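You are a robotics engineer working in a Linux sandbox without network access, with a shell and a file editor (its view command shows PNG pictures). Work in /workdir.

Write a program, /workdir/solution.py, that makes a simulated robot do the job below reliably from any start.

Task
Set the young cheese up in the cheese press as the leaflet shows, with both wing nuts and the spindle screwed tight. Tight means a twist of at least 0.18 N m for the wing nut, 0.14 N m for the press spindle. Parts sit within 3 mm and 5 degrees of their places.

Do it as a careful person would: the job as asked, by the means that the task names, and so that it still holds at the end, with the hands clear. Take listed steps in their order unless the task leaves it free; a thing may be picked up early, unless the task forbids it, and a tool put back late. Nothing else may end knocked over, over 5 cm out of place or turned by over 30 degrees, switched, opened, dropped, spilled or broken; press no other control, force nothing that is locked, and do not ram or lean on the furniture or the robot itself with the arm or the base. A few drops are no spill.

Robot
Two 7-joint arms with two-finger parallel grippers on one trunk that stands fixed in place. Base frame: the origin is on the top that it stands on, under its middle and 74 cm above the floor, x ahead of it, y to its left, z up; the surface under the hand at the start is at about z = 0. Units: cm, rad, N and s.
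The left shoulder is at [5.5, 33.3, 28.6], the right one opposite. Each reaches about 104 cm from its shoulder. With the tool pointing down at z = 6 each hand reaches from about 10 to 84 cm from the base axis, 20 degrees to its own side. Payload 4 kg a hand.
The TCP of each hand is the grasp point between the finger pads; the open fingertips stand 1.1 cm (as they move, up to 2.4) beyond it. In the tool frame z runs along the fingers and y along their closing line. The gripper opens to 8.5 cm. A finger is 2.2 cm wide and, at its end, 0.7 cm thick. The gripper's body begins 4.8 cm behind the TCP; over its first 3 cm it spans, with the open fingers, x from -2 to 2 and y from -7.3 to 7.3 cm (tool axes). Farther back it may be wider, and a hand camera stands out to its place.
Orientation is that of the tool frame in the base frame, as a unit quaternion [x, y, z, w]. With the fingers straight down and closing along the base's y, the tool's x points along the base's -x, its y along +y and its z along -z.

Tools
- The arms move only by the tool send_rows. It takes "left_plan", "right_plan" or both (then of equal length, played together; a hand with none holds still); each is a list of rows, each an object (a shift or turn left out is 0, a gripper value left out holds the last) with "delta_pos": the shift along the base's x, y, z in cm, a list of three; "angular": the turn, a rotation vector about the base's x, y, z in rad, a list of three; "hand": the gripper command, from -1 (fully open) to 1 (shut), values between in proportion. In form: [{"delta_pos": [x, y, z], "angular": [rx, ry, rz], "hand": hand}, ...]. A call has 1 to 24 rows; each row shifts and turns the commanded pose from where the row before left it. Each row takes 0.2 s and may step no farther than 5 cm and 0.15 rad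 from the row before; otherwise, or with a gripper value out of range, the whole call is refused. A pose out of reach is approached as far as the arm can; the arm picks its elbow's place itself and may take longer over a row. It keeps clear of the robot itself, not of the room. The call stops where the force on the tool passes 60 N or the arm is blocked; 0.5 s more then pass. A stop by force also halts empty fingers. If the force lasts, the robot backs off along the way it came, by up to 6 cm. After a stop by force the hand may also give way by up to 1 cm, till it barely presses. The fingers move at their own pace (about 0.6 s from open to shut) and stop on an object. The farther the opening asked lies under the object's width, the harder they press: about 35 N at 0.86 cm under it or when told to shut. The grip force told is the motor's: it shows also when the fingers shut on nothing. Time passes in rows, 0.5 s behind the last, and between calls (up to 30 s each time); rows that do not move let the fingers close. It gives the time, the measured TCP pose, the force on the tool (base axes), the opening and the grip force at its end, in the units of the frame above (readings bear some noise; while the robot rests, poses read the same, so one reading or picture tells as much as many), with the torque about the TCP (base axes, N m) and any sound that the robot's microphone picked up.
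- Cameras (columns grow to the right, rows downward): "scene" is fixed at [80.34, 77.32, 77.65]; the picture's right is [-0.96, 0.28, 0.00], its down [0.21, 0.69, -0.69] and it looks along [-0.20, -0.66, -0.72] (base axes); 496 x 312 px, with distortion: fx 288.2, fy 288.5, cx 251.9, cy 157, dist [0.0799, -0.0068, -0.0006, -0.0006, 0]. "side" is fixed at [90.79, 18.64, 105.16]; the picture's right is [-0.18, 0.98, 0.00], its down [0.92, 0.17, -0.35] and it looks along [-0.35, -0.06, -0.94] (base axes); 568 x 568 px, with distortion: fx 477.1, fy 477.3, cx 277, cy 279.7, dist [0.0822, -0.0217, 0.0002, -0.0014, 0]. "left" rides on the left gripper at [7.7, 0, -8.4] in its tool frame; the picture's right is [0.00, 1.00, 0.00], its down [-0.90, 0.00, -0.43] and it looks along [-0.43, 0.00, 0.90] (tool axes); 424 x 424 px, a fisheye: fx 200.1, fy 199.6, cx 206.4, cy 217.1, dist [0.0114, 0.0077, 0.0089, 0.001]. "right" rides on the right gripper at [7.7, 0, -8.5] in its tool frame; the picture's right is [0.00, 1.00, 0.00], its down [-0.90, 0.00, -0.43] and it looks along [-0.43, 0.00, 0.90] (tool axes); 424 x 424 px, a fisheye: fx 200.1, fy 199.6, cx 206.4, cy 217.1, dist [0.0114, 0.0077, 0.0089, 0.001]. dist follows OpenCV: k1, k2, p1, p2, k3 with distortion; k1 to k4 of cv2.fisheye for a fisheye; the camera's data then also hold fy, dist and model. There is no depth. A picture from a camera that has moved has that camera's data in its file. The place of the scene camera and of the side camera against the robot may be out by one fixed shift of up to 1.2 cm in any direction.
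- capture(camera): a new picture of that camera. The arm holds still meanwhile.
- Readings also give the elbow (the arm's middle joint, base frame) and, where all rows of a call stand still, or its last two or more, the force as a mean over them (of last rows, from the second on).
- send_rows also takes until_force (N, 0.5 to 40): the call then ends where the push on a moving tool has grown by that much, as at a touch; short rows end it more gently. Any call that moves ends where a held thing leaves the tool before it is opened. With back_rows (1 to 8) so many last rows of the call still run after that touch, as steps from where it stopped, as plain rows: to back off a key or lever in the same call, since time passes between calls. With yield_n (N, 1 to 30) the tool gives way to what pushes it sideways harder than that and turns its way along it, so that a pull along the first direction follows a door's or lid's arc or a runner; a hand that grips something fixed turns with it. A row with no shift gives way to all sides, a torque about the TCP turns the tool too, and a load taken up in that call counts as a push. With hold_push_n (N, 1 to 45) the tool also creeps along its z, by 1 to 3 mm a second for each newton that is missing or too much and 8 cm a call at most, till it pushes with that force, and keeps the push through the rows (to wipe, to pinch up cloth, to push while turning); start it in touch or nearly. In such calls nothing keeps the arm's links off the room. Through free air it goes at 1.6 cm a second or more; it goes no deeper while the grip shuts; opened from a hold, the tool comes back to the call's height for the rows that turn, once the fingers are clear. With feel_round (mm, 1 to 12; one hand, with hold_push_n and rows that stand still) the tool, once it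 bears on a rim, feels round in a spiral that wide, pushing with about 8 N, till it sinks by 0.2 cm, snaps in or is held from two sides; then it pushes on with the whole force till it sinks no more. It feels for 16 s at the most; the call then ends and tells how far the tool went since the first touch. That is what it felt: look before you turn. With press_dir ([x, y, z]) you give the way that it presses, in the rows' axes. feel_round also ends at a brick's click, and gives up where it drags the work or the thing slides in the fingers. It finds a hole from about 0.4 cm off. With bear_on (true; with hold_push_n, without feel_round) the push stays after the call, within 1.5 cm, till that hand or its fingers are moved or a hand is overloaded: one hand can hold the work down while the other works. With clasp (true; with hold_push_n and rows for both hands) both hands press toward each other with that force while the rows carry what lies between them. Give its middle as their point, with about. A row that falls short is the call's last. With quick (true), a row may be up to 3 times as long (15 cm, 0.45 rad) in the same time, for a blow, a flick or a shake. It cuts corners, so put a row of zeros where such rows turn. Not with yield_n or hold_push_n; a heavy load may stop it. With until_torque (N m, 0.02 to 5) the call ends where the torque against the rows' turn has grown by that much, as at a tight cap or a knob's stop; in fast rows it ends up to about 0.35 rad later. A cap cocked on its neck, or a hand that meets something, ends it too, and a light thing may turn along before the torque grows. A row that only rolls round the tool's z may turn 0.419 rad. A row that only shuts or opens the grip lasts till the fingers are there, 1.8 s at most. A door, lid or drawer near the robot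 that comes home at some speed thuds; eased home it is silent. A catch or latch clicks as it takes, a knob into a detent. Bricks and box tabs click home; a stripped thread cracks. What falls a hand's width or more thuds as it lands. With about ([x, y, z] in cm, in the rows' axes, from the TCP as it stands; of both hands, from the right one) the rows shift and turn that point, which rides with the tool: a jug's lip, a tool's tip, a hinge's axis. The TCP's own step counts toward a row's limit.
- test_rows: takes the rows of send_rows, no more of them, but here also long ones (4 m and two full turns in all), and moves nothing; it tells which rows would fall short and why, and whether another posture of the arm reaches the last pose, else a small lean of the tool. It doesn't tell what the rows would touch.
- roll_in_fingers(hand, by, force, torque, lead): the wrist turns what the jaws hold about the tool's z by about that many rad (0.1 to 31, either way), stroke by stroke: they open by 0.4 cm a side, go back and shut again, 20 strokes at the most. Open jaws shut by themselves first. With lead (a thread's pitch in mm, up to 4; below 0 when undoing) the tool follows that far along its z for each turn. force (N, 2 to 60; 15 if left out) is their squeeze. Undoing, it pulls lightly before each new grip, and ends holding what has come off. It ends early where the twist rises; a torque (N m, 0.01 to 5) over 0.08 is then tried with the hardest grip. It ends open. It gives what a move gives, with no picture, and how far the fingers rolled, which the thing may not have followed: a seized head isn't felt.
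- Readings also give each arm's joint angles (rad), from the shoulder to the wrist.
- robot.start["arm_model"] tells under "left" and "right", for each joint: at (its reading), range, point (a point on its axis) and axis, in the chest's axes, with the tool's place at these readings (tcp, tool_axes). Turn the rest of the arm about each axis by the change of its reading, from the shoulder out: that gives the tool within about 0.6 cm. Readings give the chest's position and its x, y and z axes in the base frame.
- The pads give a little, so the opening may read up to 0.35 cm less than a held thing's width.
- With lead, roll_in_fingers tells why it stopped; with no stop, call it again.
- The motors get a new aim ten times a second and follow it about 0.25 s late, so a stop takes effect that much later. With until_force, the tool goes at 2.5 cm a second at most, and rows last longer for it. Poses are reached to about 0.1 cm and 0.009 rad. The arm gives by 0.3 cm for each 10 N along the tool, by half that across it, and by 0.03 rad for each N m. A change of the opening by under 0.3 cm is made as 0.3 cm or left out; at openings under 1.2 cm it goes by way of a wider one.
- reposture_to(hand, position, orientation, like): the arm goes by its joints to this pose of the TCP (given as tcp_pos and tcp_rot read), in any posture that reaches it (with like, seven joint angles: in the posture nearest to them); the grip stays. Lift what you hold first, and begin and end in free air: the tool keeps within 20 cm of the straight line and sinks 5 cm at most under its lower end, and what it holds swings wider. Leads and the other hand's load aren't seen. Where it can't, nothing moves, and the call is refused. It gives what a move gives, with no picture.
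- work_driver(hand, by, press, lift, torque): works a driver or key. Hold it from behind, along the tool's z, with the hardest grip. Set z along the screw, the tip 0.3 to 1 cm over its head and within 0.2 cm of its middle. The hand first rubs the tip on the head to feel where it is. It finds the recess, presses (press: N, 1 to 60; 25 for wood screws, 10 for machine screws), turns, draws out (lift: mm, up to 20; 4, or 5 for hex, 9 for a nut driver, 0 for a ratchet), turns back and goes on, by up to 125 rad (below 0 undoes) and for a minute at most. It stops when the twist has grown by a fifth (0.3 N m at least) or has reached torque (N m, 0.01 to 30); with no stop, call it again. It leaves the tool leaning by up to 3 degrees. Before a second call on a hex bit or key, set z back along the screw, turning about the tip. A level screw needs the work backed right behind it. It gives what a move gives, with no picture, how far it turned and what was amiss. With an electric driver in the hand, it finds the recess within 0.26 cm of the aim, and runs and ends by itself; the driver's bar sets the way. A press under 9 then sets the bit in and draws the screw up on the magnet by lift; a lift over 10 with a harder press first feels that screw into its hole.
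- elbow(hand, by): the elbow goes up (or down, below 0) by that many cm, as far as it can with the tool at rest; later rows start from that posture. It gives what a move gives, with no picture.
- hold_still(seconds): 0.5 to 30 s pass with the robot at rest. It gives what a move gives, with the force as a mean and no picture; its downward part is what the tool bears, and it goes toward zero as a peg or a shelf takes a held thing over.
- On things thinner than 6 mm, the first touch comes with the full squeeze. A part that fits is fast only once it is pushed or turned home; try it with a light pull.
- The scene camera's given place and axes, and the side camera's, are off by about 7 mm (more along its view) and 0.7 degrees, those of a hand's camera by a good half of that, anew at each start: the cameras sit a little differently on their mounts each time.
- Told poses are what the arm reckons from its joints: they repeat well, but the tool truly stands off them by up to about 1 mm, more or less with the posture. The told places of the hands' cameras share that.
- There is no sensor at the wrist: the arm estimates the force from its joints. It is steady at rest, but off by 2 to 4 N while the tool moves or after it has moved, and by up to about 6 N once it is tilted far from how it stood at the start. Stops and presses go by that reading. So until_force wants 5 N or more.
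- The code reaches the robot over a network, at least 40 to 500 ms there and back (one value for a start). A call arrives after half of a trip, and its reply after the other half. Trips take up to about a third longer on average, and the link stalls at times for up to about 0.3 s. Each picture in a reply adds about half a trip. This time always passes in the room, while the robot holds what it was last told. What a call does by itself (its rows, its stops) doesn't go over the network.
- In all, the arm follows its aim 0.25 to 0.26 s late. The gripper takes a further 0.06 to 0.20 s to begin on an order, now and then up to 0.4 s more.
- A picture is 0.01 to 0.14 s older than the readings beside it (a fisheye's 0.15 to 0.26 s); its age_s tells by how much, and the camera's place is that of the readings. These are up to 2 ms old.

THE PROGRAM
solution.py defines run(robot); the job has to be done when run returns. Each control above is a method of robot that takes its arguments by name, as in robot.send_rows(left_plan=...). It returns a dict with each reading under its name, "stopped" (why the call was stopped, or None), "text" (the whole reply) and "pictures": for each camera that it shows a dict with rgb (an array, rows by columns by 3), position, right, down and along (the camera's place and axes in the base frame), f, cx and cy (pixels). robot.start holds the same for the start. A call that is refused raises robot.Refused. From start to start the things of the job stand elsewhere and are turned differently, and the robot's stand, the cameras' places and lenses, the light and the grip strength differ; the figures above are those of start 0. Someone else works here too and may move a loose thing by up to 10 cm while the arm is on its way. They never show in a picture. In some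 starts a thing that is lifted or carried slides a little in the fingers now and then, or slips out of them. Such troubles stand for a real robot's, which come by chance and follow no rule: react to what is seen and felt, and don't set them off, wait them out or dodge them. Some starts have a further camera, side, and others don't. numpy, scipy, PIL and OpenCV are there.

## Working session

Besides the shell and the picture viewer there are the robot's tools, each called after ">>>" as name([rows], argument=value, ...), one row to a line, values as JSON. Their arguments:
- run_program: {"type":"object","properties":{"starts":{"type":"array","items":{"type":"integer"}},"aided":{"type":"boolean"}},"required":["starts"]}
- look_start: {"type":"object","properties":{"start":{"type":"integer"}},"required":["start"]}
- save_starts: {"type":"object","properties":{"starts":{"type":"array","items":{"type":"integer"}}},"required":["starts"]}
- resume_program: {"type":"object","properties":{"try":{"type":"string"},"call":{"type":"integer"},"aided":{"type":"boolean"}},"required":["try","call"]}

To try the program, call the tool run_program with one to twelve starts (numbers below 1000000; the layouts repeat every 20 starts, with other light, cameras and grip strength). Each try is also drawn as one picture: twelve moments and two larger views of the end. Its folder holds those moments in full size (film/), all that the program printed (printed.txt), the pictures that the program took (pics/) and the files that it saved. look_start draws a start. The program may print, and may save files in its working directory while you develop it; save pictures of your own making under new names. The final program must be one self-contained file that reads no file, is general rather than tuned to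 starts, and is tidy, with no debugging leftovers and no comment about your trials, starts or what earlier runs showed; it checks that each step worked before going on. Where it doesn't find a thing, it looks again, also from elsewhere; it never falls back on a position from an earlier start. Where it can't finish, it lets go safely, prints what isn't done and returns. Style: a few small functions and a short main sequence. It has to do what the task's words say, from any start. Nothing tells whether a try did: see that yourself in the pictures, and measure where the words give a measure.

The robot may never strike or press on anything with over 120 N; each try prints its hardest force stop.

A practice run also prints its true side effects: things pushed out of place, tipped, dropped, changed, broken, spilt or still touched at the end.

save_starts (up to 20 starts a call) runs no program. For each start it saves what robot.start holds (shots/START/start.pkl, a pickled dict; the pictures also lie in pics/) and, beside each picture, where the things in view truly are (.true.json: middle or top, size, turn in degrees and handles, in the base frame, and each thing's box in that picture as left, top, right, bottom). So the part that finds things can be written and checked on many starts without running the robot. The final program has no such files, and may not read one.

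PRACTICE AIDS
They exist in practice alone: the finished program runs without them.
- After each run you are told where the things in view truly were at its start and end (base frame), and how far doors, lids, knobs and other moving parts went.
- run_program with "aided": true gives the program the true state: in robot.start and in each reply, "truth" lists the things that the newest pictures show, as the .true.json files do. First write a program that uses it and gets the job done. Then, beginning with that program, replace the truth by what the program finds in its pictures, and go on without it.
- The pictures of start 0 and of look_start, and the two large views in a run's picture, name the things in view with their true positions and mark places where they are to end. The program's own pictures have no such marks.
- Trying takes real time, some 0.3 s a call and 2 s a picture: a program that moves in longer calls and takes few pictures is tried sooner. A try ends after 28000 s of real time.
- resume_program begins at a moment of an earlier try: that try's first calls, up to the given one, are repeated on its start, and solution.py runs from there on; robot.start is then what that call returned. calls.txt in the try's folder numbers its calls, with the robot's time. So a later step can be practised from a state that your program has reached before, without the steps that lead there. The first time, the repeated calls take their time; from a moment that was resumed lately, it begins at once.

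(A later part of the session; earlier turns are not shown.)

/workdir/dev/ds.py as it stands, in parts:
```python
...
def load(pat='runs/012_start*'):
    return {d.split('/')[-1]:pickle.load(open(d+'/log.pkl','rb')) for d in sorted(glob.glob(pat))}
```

```bash
cd /workdir && head -c 7500 runs/020_start0/dev.txt
```

```text
[8/1][11/2][14/3][17/4][22/5][25/6][28/7][31/8]  guess press [44.26 12.75 -0.2 ] 0 0.67
[36/9][39/10][42/11][45/12][48/13]mount left [-0.17 -0.05 -0.02] [0.14 0.14 0.29] [44.32 12.87 -0.2 ] 0.75
[53/14][56/15][59/16][62/17][65/18]mount right [ 0.07 -0.5  -0.3 ] [-0.19  0.21 -0.08] [44.26 12.93 -0.2 ] 0.76
leaflet [24.46 15.89  0.  ] 1.82 (np.float64(0.4803533164889883), np.float64(93.07954938143797))
  guess crossbar [ 36.23 -19.02   0.67] 28 0.27
  guess crossbar [61.57 37.56  0.78] 5 0.68
  guess draining disc [ 60.31 -13.84   1.64] 4 0.91
  guess cheese [48.66 -9.55  0.93] 0 0.95
  guess follower [ 40.45 -23.01   0.84] 1 0.77
  guess spindle [48.74 42.36  3.02] 89 0.65
  guess mould [31.58 -6.39  4.14] 89 0.36
  guess mould [ 69.05 -11.44   0.78] 13 0.78
  guess wing nut [58.44 51.82  0.63] 9 0.45
  guess wing nut [52.78 29.29  0.83] 11 0.36
  guess wing nut [43.3  40.02  2.22] 12 0.31
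  guess wing nut [ 67.63 -13.08   0.17] 52 0.72
[72/19][75/20][78/21]  guess draining disc [ 60.27 -13.86   1.59] 1 0.94
in place? draining disc [-24.84 -18.91  -0.01] 0.9
roomiest draining disc 4.88 [ 60.31 -13.88   3.88   0.01   0.02  -0.    -0.04]
[84/22]  recheck draining disc [ 0.01  0.01 -0.  ] 2.1 0.92
  last view 0.91
[87/23]  recheck draining disc [-0.01  0.01 -0.01] 1.4 0.92
  last view 0.88
closed draining disc 5.81
roomiest draining disc 0.34 [44.3  12.91  5.28 -0.    0.01  0.   -0.2 ]
[93/24]  held [-0.    0.04 -0.01] [-0.91  1.26  0.24] 0.68
  slid [-0.33 -0.    0.45] [-0.84 -2.83 -0.55] 0.69
  recheck press [0.02 0.02 0.12] 0.0 0.79
[96/25]  held [-0.    0.   -0.06] [-0.04  1.57  0.33] 0.8
  slid [-0.13  0.03  0.12] [-0.11  0.22  0.2 ] 0.74
  recheck press [-0.05  0.    0.12] 0.0 0.81
[99/26]  held [0.   0.01 0.05] [ 0.21 -0.94  0.64] 0.79
  slid [-0.21  0.    0.37] [-0.07 -4.5   0.99] 0.8
  recheck press [ 0.01 -0.    0.02] 0.0 0.81
settle [-0.06  0.09 -0.1 ] [-0.24  0.02 -0.04]
inserted draining disc 0 False 0.05
[111/27][114/28][117/29]  recheck press [ 0.04 -0.04 -0.08] 0.0 0.78
  recheck draining disc [ 0.01 -0.03 -0.04] 0.5 0.9
in place? draining disc [-0.    0.    0.04] 0.5
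[122/30][125/31][128/32]  guess mould [ 69.15 -11.5    0.48] 11 0.88
in place? mould [-21.41 -28.01  -2.15] 10.7
roomiest mould 2.82 [ 70.12 -11.56   5.58   0.01   0.19  -0.    -0.39]
Trying the mould again: the right arm fell short of [ 71. -12.  10.]
[143/33][146/34][149/35]  guess mould [ 69.13 -11.52   0.52] 11 0.87
in place? mould [-21.42 -27.99  -2.11] 10.9
roomiest mould 2.82 [ 70.1  -11.57   5.62   0.01   0.19  -0.    -0.27]
[157/36]  recheck mould [-0.    0.01  0.01] 10.9 0.87
  last view 0.89
[160/37]  recheck mould [ 0.01  0.02 -0.01] 11.0 0.86
  last view 0.81
closed mould 5.81
roomiest mould 1.35 [44.24 12.88  7.76  0.   -0.    0.   -0.21]
Trying the mould again: the right arm fell short of [ 70. -12.  22.]
TEXT heard: thud
Trying the mould again: the right arm fell short of [ 70. -12.  14.]
[181/38][184/39][187/40]  guess mould [ 65.92 -13.15   9.08] 88 0.21
  guess mould [40.1  21.14  2.12] 28 0.7
  guess mould [34.93 -7.5   1.51] 22 0.73
[192/41][195/42][198/43]  guess mould [32.7  -9.41  2.5 ] 93 0.14
  guess mould [27.72 -8.56  3.51] 90 0.31
  guess mould [45.21 26.34  2.72] 17 0.94
[205/44][208/45][211/46]  guess mould [42.94 27.51  4.69] 91 0.25
  guess mould [ 32.32 -11.01   1.74] 3 0.43
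  guess mould [40.44  4.19  4.36] 92 0.41
  guess mould [37.46  4.24  4.68] 91 0.63
  guess mould [43.33  2.93  3.53] 86 0.39
  guess mould [64.75 38.92  1.09] 12 0.19
  guess mould [45.06 18.78  2.56] 91 0.28
  guess mould [33.64 17.42  4.94] 93 0.42
[218/47][221/48][224/49]  guess mould [42.02  7.83  6.1 ] 98 0.25
  guess mould [34.49 -9.58  1.93] 88 0.31
  guess mould [ 22.56 -22.29   2.52] 101 0.3
  guess mould [23.59 -7.17  0.54] 19 0.44
  guess mould [ 59.48 -48.23   4.7 ] 91 0.71
  guess mould [37.74  7.33  1.69] 81 0.24
  guess mould [50.74 23.46  3.34] 9 0.34
  guess mould [ 52.15 -28.74   3.09] 32 0.75
[229/50][232/51][235/52]  guess mould [ 49.61 -33.14   4.66] 84 0.18
  guess mould [32.   -3.71  4.34] 93 0.64
  guess mould [35.32 -0.1   4.85] 113 0.66
  guess mould [51.85 -4.44  1.9 ] 10 0.35
  guess mould [41.22 -3.37  3.05] 92 0.3
  guess mould [ 67.75 -17.69   3.23] 100 0.29
  guess mould [ 52.27 -50.72   2.22] 21 0.22
  guess mould [ 73.46 -23.95   4.84] 83 0.41
[240/53][245/54][248/55]  guess mould [33.27 -1.2   3.02] 91 0.23
  guess mould [32.58 -9.8   3.74] 88 0.34
  guess mould [52.37 26.35  2.15] 16 0.4
  guess mould [53.03 27.21  1.7 ] 18 0.63
  guess mould [64.27 39.32  5.19] 103 0.05
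  guess mould [37.7  25.12  4.97] 88 0.43
  guess mould [45.88  9.09  3.59] 91 0.36
  guess mould [ 26.19 -19.41   5.52] 93 0.12
[255/56][258/57][261/58]  guess mould [51.04 31.29  3.24] 99 0.27
  guess mould [25.24 -8.91  1.36] 1 0.67
  guess mould [ 30.36 -11.5    4.39] 114 0.45
  guess mould [41.01  1.87  2.8 ] 89 0.71
  guess mould [60.11 30.31  4.77] 88 0.21
  guess mould [65.74 41.51  3.59] 89 0.37
  guess mould [48.89 -5.03  4.76] 87 0.64
  guess mould [56.19 36.25  3.45] 89 0.16
[268/59][271/60][274/61]  guess mould [30.61 -9.65  3.  ] 90 0.3
  guess mould [30.85 -9.44  1.92] 87 0.31
  guess mould [ 36.23 -10.63   3.17] 93 0.23
  guess mould [67.81 64.32  5.16] 96 0.99
[281/62][284/63][287/64]  guess mould [65.77 68.85  3.82] 88 0.28
  guess mould [56.6  26.09  3.71] 85 0.69
  guess mould [63.59 33.16  0.32] 12 0.44
  guess mould [61.96 39.84  4.9 ] 100 0.89
Trying the mould again: the mould was not found
[296/65][299/66][302/67]  guess mould [59.58 42.58  5.21] 93 0.22
  guess mould [55.66 27.18  3.33] 72 0.51
  guess mould [76.12 35.3   5.07] 88 0.23
  guess mould [75.67 43.67  4.5 ] 90 0.28
  guess mould [60.86 23.29  1.44] 21 0.14
  guess mould [46.22 65.55  4.66] 94 0.58
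  guess mould [59.24 54.55  2.38] 93 0.24
  guess mould [36.86 67.12  4.27] 91 0.71
[306/68][309/69][312/70]  guess mould [36.62 66.04  5.28] 94 0.33
  guess mould [50.47 31.89  3.01] 18 0.6
  guess mould [38.7  45.82  5.86] 107 0.38
  guess mould [41.25 27.25  2.  ] 0 0.0
  guess mould [46.73 49.79  5.62] 95 0.26
  guess mould [62.83 51.48  3.65] 103 0.4
  guess mould [46.67 49.21  3.28] 100 0.31
  guess mould [52.66 42.25  4.78] 93 0.13
[317/71][320/72][323/73]  guess mould [48.32 26.35  4.02] 84 0.28
  guess mould [36.74  1.14  2.75] 34 0.92
[329/74][332/75][335/76]  guess mould [29.51  1.05  3.84] 98 0.45
  guess mould [ 33.24 -10.07   1.9 ] 82 0.36
  guess mould [ 24.08 -16.99   4.08] 79 0.32
  guess mould [69.84 40.23  5.79] 105 0.26
  guess mould [ 26.21 -22.94   4.54] 96 0.4
  guess mould [ 25.81 -27.57   3.09] 95 0.62
  guess mould [ 52.32 -47.97   3.1 ] 22 0.89
[340/77][343/78][346/79]  guess mould [ 51.96 -54.98   5.9 ] 90 0.33
  guess mould [39.07 -4.96  3.96] 87 0.95
[351/80][354/81][357/82]  guess mould [ 42.29 -10.81   3.4 ] 98 0.38
  guess mould [21.98 -6.01  4.25] 91 0.44
  guess mould [30.63 -4.37  5.03] 94 0.29
  guess mould [37.64 11.68  4.12] 86 0.27
  guess mould [ 49.6  -49.81   5.11] 88 0.53
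  guess mould [ 43.78 -42.64   2.49] 21 0.18
  guess mould [39.96  8.16  4.66] 92 0.28
  guess mould [74.11 25.58  5.21] 85 0.6
[364/83][367/84][370/85]  guess mould [73.48 26.52  3.07] 18 0.18
  guess mould [61.65 29.93  5.2 ] 102 0.49
  guess mould [67.41 38.04  2.91] 80 0.59
  guess mould [50.85 -3.64  4.81] 87 0.66
  guess mould [58.62 -3.91  2.77] 33 0.49
  guess mould [56.82 40.39  4.47] 95 0.35
  guess mould [66.14 -8.74  7.07] 134 0.7
  guess mould [53.22 52.32  4.23] 94 0.56
[
```

View /workdir/runs/020_start0/film.png

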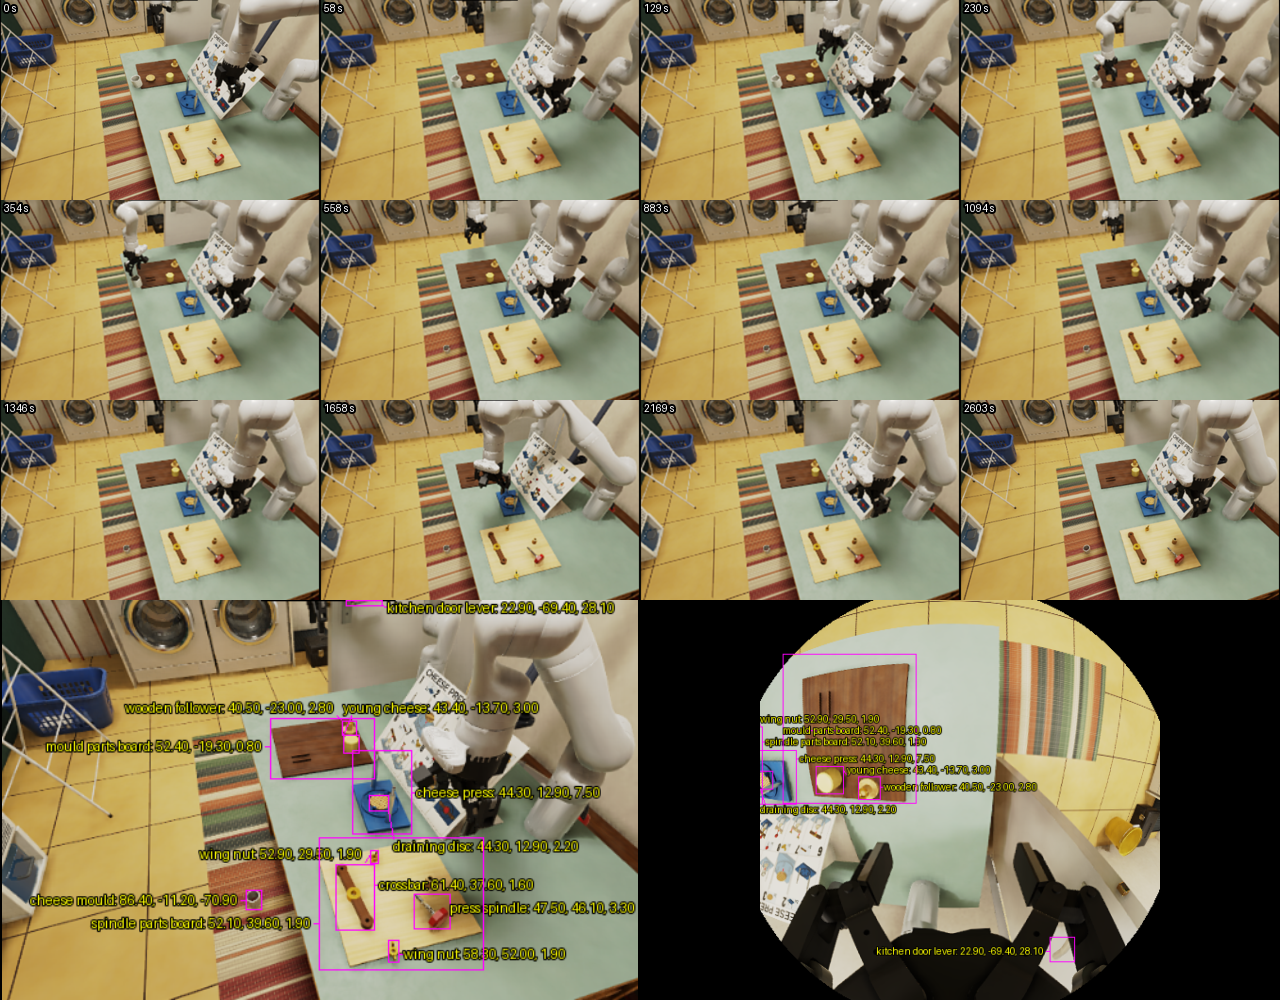

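```bash
cd /workdir && cat > dev/l1.py <<'EOF'
import pickle,sys,numpy as np
from scipy.spatial.transform import Rotation
np.set_printoptions(suppress=True,precision=2,linewidth=170)
L=pickle.load(open(sys.argv[1]+'/log.pkl','rb')); side=sys.argv[2]; last=None
for i,(n,k,r) in enumerate(L['calls'],1):
    if isinstance(r,str) or n=='capture': continue
    p=np.array(r[side+'_tcp_pos']); R=Rotation.from_quat(r[side+'_tcp_rot']).as_matrix()
    if int(sys.argv[3])<=i<=int(sys.argv[4]):
        rows=k.get(side+'_plan',[]); d=sum((np.array(x.get('delta_pos',[0,0,0])) for x in rows),np.zeros(3))
        print(i,n[:4],len(rows),'t%.0f'%r['t'],'cmd',d,'got',p-last,'at',p,'reach %.1f'%np.linalg.norm(p-30.5*R[:,2]-[5.5,33.3*(1 if side=='left' else -1),28.6]),'F',np.array(r[side+'_force']).round(0),'q4 %.2f'%r[side+'_joint angles'][3],(r['stopped'] or '')[30:60])
    last=p
if len(sys.argv)>5: print(L['start']['arm_model'][side])
EOF
python3 dev/l1.py runs/020_start0 right 79 106; python3 dev/l1.py runs/020_start0 right 129 136;  python3 dev/l1.py runs/020_start0 right 161 168 m | cut -c1-1500
```

```text
79 send 2 t216 cmd [0. 0. 0.] got [0. 0. 0.] at [ 60.26 -13.85  11.16] reach 59.5 F [-2.  0.  0.] q4 1.30 
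80 send 2 t218 cmd [0.   0.   0.49] got [-0.02  0.04  0.54] at [ 60.24 -13.81  11.7 ] reach 59.6 F [-3. -0. -0.] q4 1.30 
81 send 22 t223 cmd [ 0.15 -0.09 -0.05] got [ 0.18 -0.08 -0.04] at [ 60.42 -13.89  11.66] reach 60.0 F [-0.  0. -1.] q4 1.26 
82 send 6 t225 cmd [-0.03 -0.01 -2.78] got [-0.07 -0.03 -2.82] at [ 60.35 -13.92   8.84] reach 59.4 F [0. 1. 0.] q4 1.30 
83 hold 0 t227 cmd [0. 0. 0.] got [0.02 0.   0.04] at [ 60.37 -13.92   8.88] reach 59.4 F [0. 1. 0.] q4 1.30 
85 send 9 t230 cmd [-0.    0.09 -5.  ] got [-0.02  0.1  -5.04] at [ 60.35 -13.82   3.84] reach 59.6 F [-1.  2.  0.] q4 1.29 
86 hold 0 t232 cmd [0. 0. 0.] got [0.01 0.   0.02] at [ 60.36 -13.82   3.86] reach 59.6 F [-1.  1.  0.] q4 1.29 
88 send 2 t234 cmd [0. 0. 0.] got [ 0.   -0.02  0.01] at [ 60.36 -13.84   3.87] reach 59.6 F [-1.  1.  0.] q4 1.29 
89 send 6 t236 cmd [0. 0. 3.] got [-0.02  0.01  2.97] at [ 60.34 -13.83   6.84] reach 60.0 F [ 0. -0. -1.] q4 1.27 
90 send 5 t238 cmd [ 0.    0.   11.81] got [-0.03 -0.01 11.83] at [ 60.31 -13.84  18.67] reach 62.9 F [-3. -0.  0.] q4 1.12 
91 send 14 t242 cmd [-16.01  26.75  -0.02] got [-15.99  26.78  -0.06] at [44.32 12.94 18.61] reach 64.1 F [ 0. -1.  1.] q4 1.05 
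92 hold 0 t243 cmd [0. 0. 0.] got [ 0.02 -0.02  0.03] at [44.34 12.92 18.64] reach 64.1 F [-0. -0.  0.] q4 1.05 
94 send 9 t246 cmd [  0.01   0.05 -10.55] got [  0.03   0.06 -10.52] at [44.37 12.98  8.12] reach 62.3 F [-2. -1.  0.] q4 1.16 
95 hold 0 t248 cmd [0. 0. 0.] got [0.   0.01 0.02] at [44.37 12.99  8.14] reach 62.3 F [-2. -1.  0.] q4 1.16 
97 send 3 t250 cmd [-0.03  0.01 -1.89] got [-0.07  0.01 -1.9 ] at [44.3  13.    6.24] reach 62.7 F [-2.  1. -0.] q4 1.13 
98 hold 0 t251 cmd [0. 0. 0.] got [0.   0.   0.01] at [44.3  13.    6.25] reach 62.7 F [-2.  1. -0.] q4 1.13 
100 send 2 t253 cmd [ 0.01 -0.   -0.23] got [ 0.06 -0.01 -0.29] at [44.36 12.99  5.96] reach 62.3 F [-2.  0.  0.] q4 1.15 
101 send 2 t254 cmd [-0.05  0.01  0.06] got [-0.03 -0.02  0.1 ] at [44.33 12.97  6.06] reach 62.1 F [-3.  0.  0.] q4 1.16 
102 send 2 t255 cmd [-0.02  0.03 -0.04] got [ 0.    0.   -0.01] at [44.33 12.97  6.05] reach 62.1 F [-3.  0.  0.] q4 1.16 
103 send 2 t256 cmd [-0.02  0.03 -0.03] got [-0.08  0.12 -0.13] at [44.25 13.09  5.92] reach 62.3 F [-2. -0. -1.] q4 1.15 
104 send 4 t258 cmd [ 0.06 -0.09 -0.37] got [ 0.09 -0.12 -0.32] at [44.34 12.97  5.6 ] reach 62.0 F [-2.  1. -0.] q4 1.17 
105 send 2 t259 cmd [0. 0. 0.] got [ 0.   -0.01 -0.01] at [44.34 12.96  5.59] reach 62.0 F [-2.  1.  0.] q4 1.17 
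106 send 7 t262 cmd [0.27 0.06 5.99] got [0.25 0.05 6.03] at [44.59 13.01 11.62] reach 63.2 F [-1. -0. -2.] q4 1.10 
129 send 2 t311 cmd [0. 0. 0.] got [ 0.01  0.01 -0.01] at [ 69.72 -11.44  11.11] reach 69.1 F [-0. -0. -0.] q4 0.75 
130 send 2 t312 cmd [0.   0.   0.66] got [-0.02 -0.03  0.71] at [ 69.7  -11.47  11.82] reach 69.2 F [ 0. -1. -1.] q4 0.74 
131 send 21 t316 cmd [ 1.35 -0.14 -0.05] got [ 0.9  -0.11 -0.08] at [ 70.6  -11.58  11.74] reach 73.9 F [ 0.  1. -1.] q4 0.05 
132 send 6 t318 cmd [ 0.45 -0.03  0.03] got [-0.07 -0.05 -0.02] at [ 70.53 -11.63  11.72] reach 73.9 F [-1.  0. -1.] q4 0.05 
133 send 5 t320 cmd [ 0.52  0.02 -1.23] got [ 0.   -0.02 -0.27] at [ 70.53 -11.65  11.45] reach 73.9 F [-2.  1.  1.] q4 0.04 
134 send 0 t321 cmd [0. 0. 0.] got [0. 0. 0.] at [ 70.53 -11.65  11.45] reach 73.9 F [-2.  1.  1.] q4 0.04 
135 send 0 t323 cmd [0. 0. 0.] got [-0.02 -0.02 -0.04] at [ 70.51 -11.67  11.41] reach 73.9 F [-2.  1.  1.] q4 0.05 
136 send 2 t325 cmd [0. 0. 0.] got [0.02 0.02 0.05] at [ 70.53 -11.65  11.46] reach 73.9 F [-2.  1.  0.] q4 0.05 
161 send 2 t374 cmd [0. 0. 0.] got [0.01 0.   0.01] at [ 70.07 -11.53   5.61] reach 73.8 F [-1.  0.  0.] q4 0.11 
162 send 6 t376 cmd [0. 0. 3.] got [-0.16 -0.01  3.  ] at [ 69.91 -11.54   8.61] reach 73.9 F [-3.  0. -0.] q4 0.04 
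163 send 6 t377 cmd [ 0.   0.  13.5] got [ 0.01 -0.01  0.  ] at [ 69.92 -11.55   8.61] reach 73.9 F [-3.  0. -1.] q4 0.04 
164 send 0 t379 cmd [0. 0. 0.] got [0. 0. 0.] at [ 69.92 -11.55   8.61] reach 73.9 F [-3.  0. -0.] q4 0.04 
165 send 0 t381 cmd [0. 0. 0.] got [ 0.   -0.02  0.01] at [ 69.92 -11.57   8.62] reach 73.9 F [-3.  0. -0.] q4 0.05 
166 send 4 t383 cmd [0.   0.   7.02] got [-0.17 -0.01  1.94] at [ 69.75 -11.58  10.56] reach 73.9 F [-1.  0.  0.] q4 0.03 
167 send 2 t385 cmd [0. 0. 0.] got [ 0.02 -0.01 -0.01] at [ 69.77 -11.59  10.55] reach 73.9 F [-1.  1. -0.] q4 0.02 
168 send 8 t386 cmd [ 1.08 -0.06  5.9 ] got [-0.01  0.    0.86] at [ 69.76 -11.59  11.41] reach 73.9 F [ 1.  0. -1.] q4 0.04 
{'at': [0.6915, 0.5222, 1.09048, 1.63991, -0.48066, 1.27688, -2.65325], 'range': [[-3.05433, 3.05433], [-2.19911, 2.19911], [-3.05433, 3.05433], [0.03491, 2.53073], [-3.05433, 3.05433], [-2.04204, 2.04204], [-3.05433, 3.05433]], 'point': [[6.0, -33.0, -12.83], [6.34, -33.41, 0.0], [14.83, -27.21, 18.24], [23.1, -19.98, 36.19], [40.91, -28.8, 29.87], [49.88, -33.53, 26.8], [49.88, -33.51, 10.05]], 'axis': [[0.0, 0.0, 1.0], [-0.6377, 0.7703, 0.0], [-0.3842, -0.3181, -0.8667], [0.2974, 0.8461, -0.4423], [-0.8454, 0.4487, 0.2898], [0.4688, 0.8833, 0.0002], [0.0001, -0.0002, 1.0]], 'slides': [False, False, False, False, False, False, False], 'tcp': [49.88, -33.51, -4.15], 'tool_axes': [[-1.0, -0.0005, 0.0001], [-0.0005, 1.0, 0.0002], [-0.0001, 0.0002, -1.0]]}
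```

```bash
cd /workdir && cat > dev/l2.py <<'EOF'
import pickle,sys,numpy as np
from scipy.spatial.transform import Rotation as Ro
np.set_printoptions(suppress=True,precision=2,linewidth=170)
L=pickle.load(open(sys.argv[1]+'/log.pkl','rb')); side=sys.argv[2]; c=None
for i,(n,k,r) in enumerate(L['calls'][:int(sys.argv[4])],1):
    if isinstance(r,str) or n=='capture': continue
    p=np.array(r[side+'_tcp_pos']); R=Ro.from_quat(r[side+'_tcp_rot'])
    if n=='reposture_to' and k['hand']==side: c=np.array(k['position']); C=Ro.from_quat(k['orientation'])
    if c is None: continue
    rows=k.get(side+'_plan',[]); d=np.zeros(3)
    for x in rows:
        c=c+x.get('delta_pos',0); C=Ro.from_rotvec(x.get('angular',[0,0,0]))*C
        if 'delta_pos' in x: d=np.array(x['delta_pos'])
    if i>=int(sys.argv[3]) and (rows or n!='send_rows'): print(i,n[:4],len(rows),'last %.2f'%np.linalg.norm(d),'err',p-c,np.degrees((R*C.inv()).as_rotvec()))
EOF
python3 dev/l2.py runs/020_start0 right 50 118
```

```text
50 send 24 last 2.01 err [ 0.01  0.16 -0.07] [-0.35  0.27 -0.01]
51 send 9 last 0.16 err [-0.02  0.18 -0.06] [-0.16  0.13 -0.3 ]
52 hold 0 last 0.00 err [-0.01  0.16 -0.05] [-0.16  0.13 -0.3 ]
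54 send 18 last 0.05 err [ 0.04  0.18 -0.02] [ 0.15  0.08 -0.01]
55 hold 0 last 0.00 err [ 0.05  0.18 -0.04] [0.15 0.08 0.15]
57 send 18 last 0.05 err [ 0.03  0.15 -0.04] [-0.06  0.15  0.22]
58 hold 0 last 0.00 err [ 0.03  0.14 -0.03] [-0.06  0.15  0.33]
60 send 9 last 0.31 err [ 0.04  0.18 -0.1 ] [-0.26  0.18 -0.17]
61 hold 0 last 0.00 err [ 0.04  0.19 -0.07] [-0.26  0.18 -0.17]
63 send 17 last 0.03 err [ 0.06  0.14 -0.08] [ 0.03 -0.15  0.08]
64 hold 0 last 0.00 err [ 0.05  0.14 -0.08] [ 0.03 -0.15  0.08]
66 send 24 last 0.27 err [-0.03  0.16 -0.14] [ 0.08 -0.03  0.2 ]
67 send 1 last 0.00 err [-0.02  0.17 -0.13] [ 0.08 -0.03  0.31]
68 send 2 last 0.00 err [-0.02  0.17 -0.13] [ 0.08 -0.03  0.31]
69 send 24 last 1.25 err [ 0.03  0.27 -0.08] [-0.04  0.08  0.21]
70 send 7 last 0.12 err [ 0.05  0.21 -0.14] [ 0.01  0.18 -0.04]
71 hold 0 last 0.00 err [ 0.05  0.2  -0.13] [-0.04  0.07 -0.04]
73 send 22 last 0.00 err [ 0.14  0.23 -0.1 ] [ 0.1  -0.11  0.19]
74 hold 0 last 0.00 err [ 0.14  0.23 -0.09] [ 0.1  -0.11  0.19]
76 send 22 last 0.00 err [ 0.11  0.19 -0.06] [0.27 0.02 0.22]
77 hold 0 last 0.00 err [ 0.11  0.19 -0.04] [0.27 0.02 0.22]
79 send 2 last 0.00 err [ 0.11  0.19 -0.04] [0.27 0.02 0.22]
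80 send 2 last 0.49 err [0.09 0.23 0.01] [0.27 0.02 0.22]
81 send 22 last 0.00 err [0.12 0.25 0.02] [0.05 0.01 0.07]
82 send 6 last 0.29 err [ 0.09  0.23 -0.02] [ 0.21 -0.21 -0.09]
83 hold 0 last 0.00 err [0.11 0.23 0.02] [ 0.21 -0.21 -0.09]
85 send 9 last 0.22 err [ 0.09  0.24 -0.02] [ 0.04 -0.25  0.03]
86 hold 0 last 0.00 err [0.1  0.24 0.  ] [ 0.04 -0.25  0.03]
88 send 2 last 0.00 err [0.1  0.22 0.01] [ 0.04 -0.25  0.03]
89 send 6 last 0.31 err [ 0.08  0.23 -0.02] [ 0.04 -0.25  0.03]
90 send 5 last 1.85 err [ 0.05  0.22 -0.  ] [ 0.   -0.02  0.03]
91 send 14 last 0.53 err [ 0.07  0.25 -0.04] [ 0.31  0.17 -0.14]
92 hold 0 last 0.00 err [ 0.09  0.23 -0.01] [ 0.3   0.17 -0.28]
94 send 9 last 0.45 err [0.11 0.24 0.02] [ 0.18  0.2  -0.25]
95 hold 0 last 0.00 err [0.11 0.25 0.04] [ 0.18  0.2  -0.25]
97 send 3 last 0.95 err [0.07 0.24 0.03] [ 0.01  0.09 -0.11]
98 hold 0 last 0.00 err [0.07 0.24 0.04] [ 0.01  0.09 -0.11]
100 send 2 last 0.23 err [ 0.11  0.24 -0.02] [-0.23  0.11 -0.16]
101 send 2 last 0.08 err [0.13 0.21 0.02] [-0.07  0.03 -0.1 ]
102 send 2 last 0.05 err [0.14 0.18 0.05] [ 0.09 -0.04 -0.04]
103 send 2 last 0.04 err [ 0.08  0.27 -0.06] [-0.15 -0.02 -0.08]
104 send 4 last 0.10 err [ 0.1   0.25 -0.  ] [ 0.16 -0.17 -0.03]
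105 send 2 last 0.00 err [ 0.1   0.24 -0.01] [ 0.16 -0.17 -0.03]
106 send 7 last 0.44 err [0.08 0.22 0.03] [ 0.16 -0.17 -0.03]
107 send 2 last 0.00 err [ 0.08  0.21 -0.  ] [ 0.16 -0.17 -0.03]
108 send 4 last 1.62 err [0.08 0.25 0.05] [ 0.16 -0.17 -0.03]
109 send 21 last 0.00 err [0.15 0.26 0.01] [-0.02  0.17  0.11]
110 hold 0 last 0.00 err [0.15 0.25 0.02] [-0.02  0.17  0.11]
112 send 22 last 0.00 err [ 0.19  0.24 -0.02] [-0.25  0.12 -0.03]
113 hold 0 last 0.00 err [0.19 0.24 0.01] [-0.2   0.01 -0.03]
115 send 22 last 0.00 err [0.22 0.2  0.04] [-0.15 -0.16 -0.1 ]
116 hold 0 last 0.00 err [0.22 0.21 0.04] [-0.15 -0.16 -0.1 ]
118 send 2 last 0.00 err [0.22 0.21 0.04] [-0.15 -0.16 -0.1 ]
```

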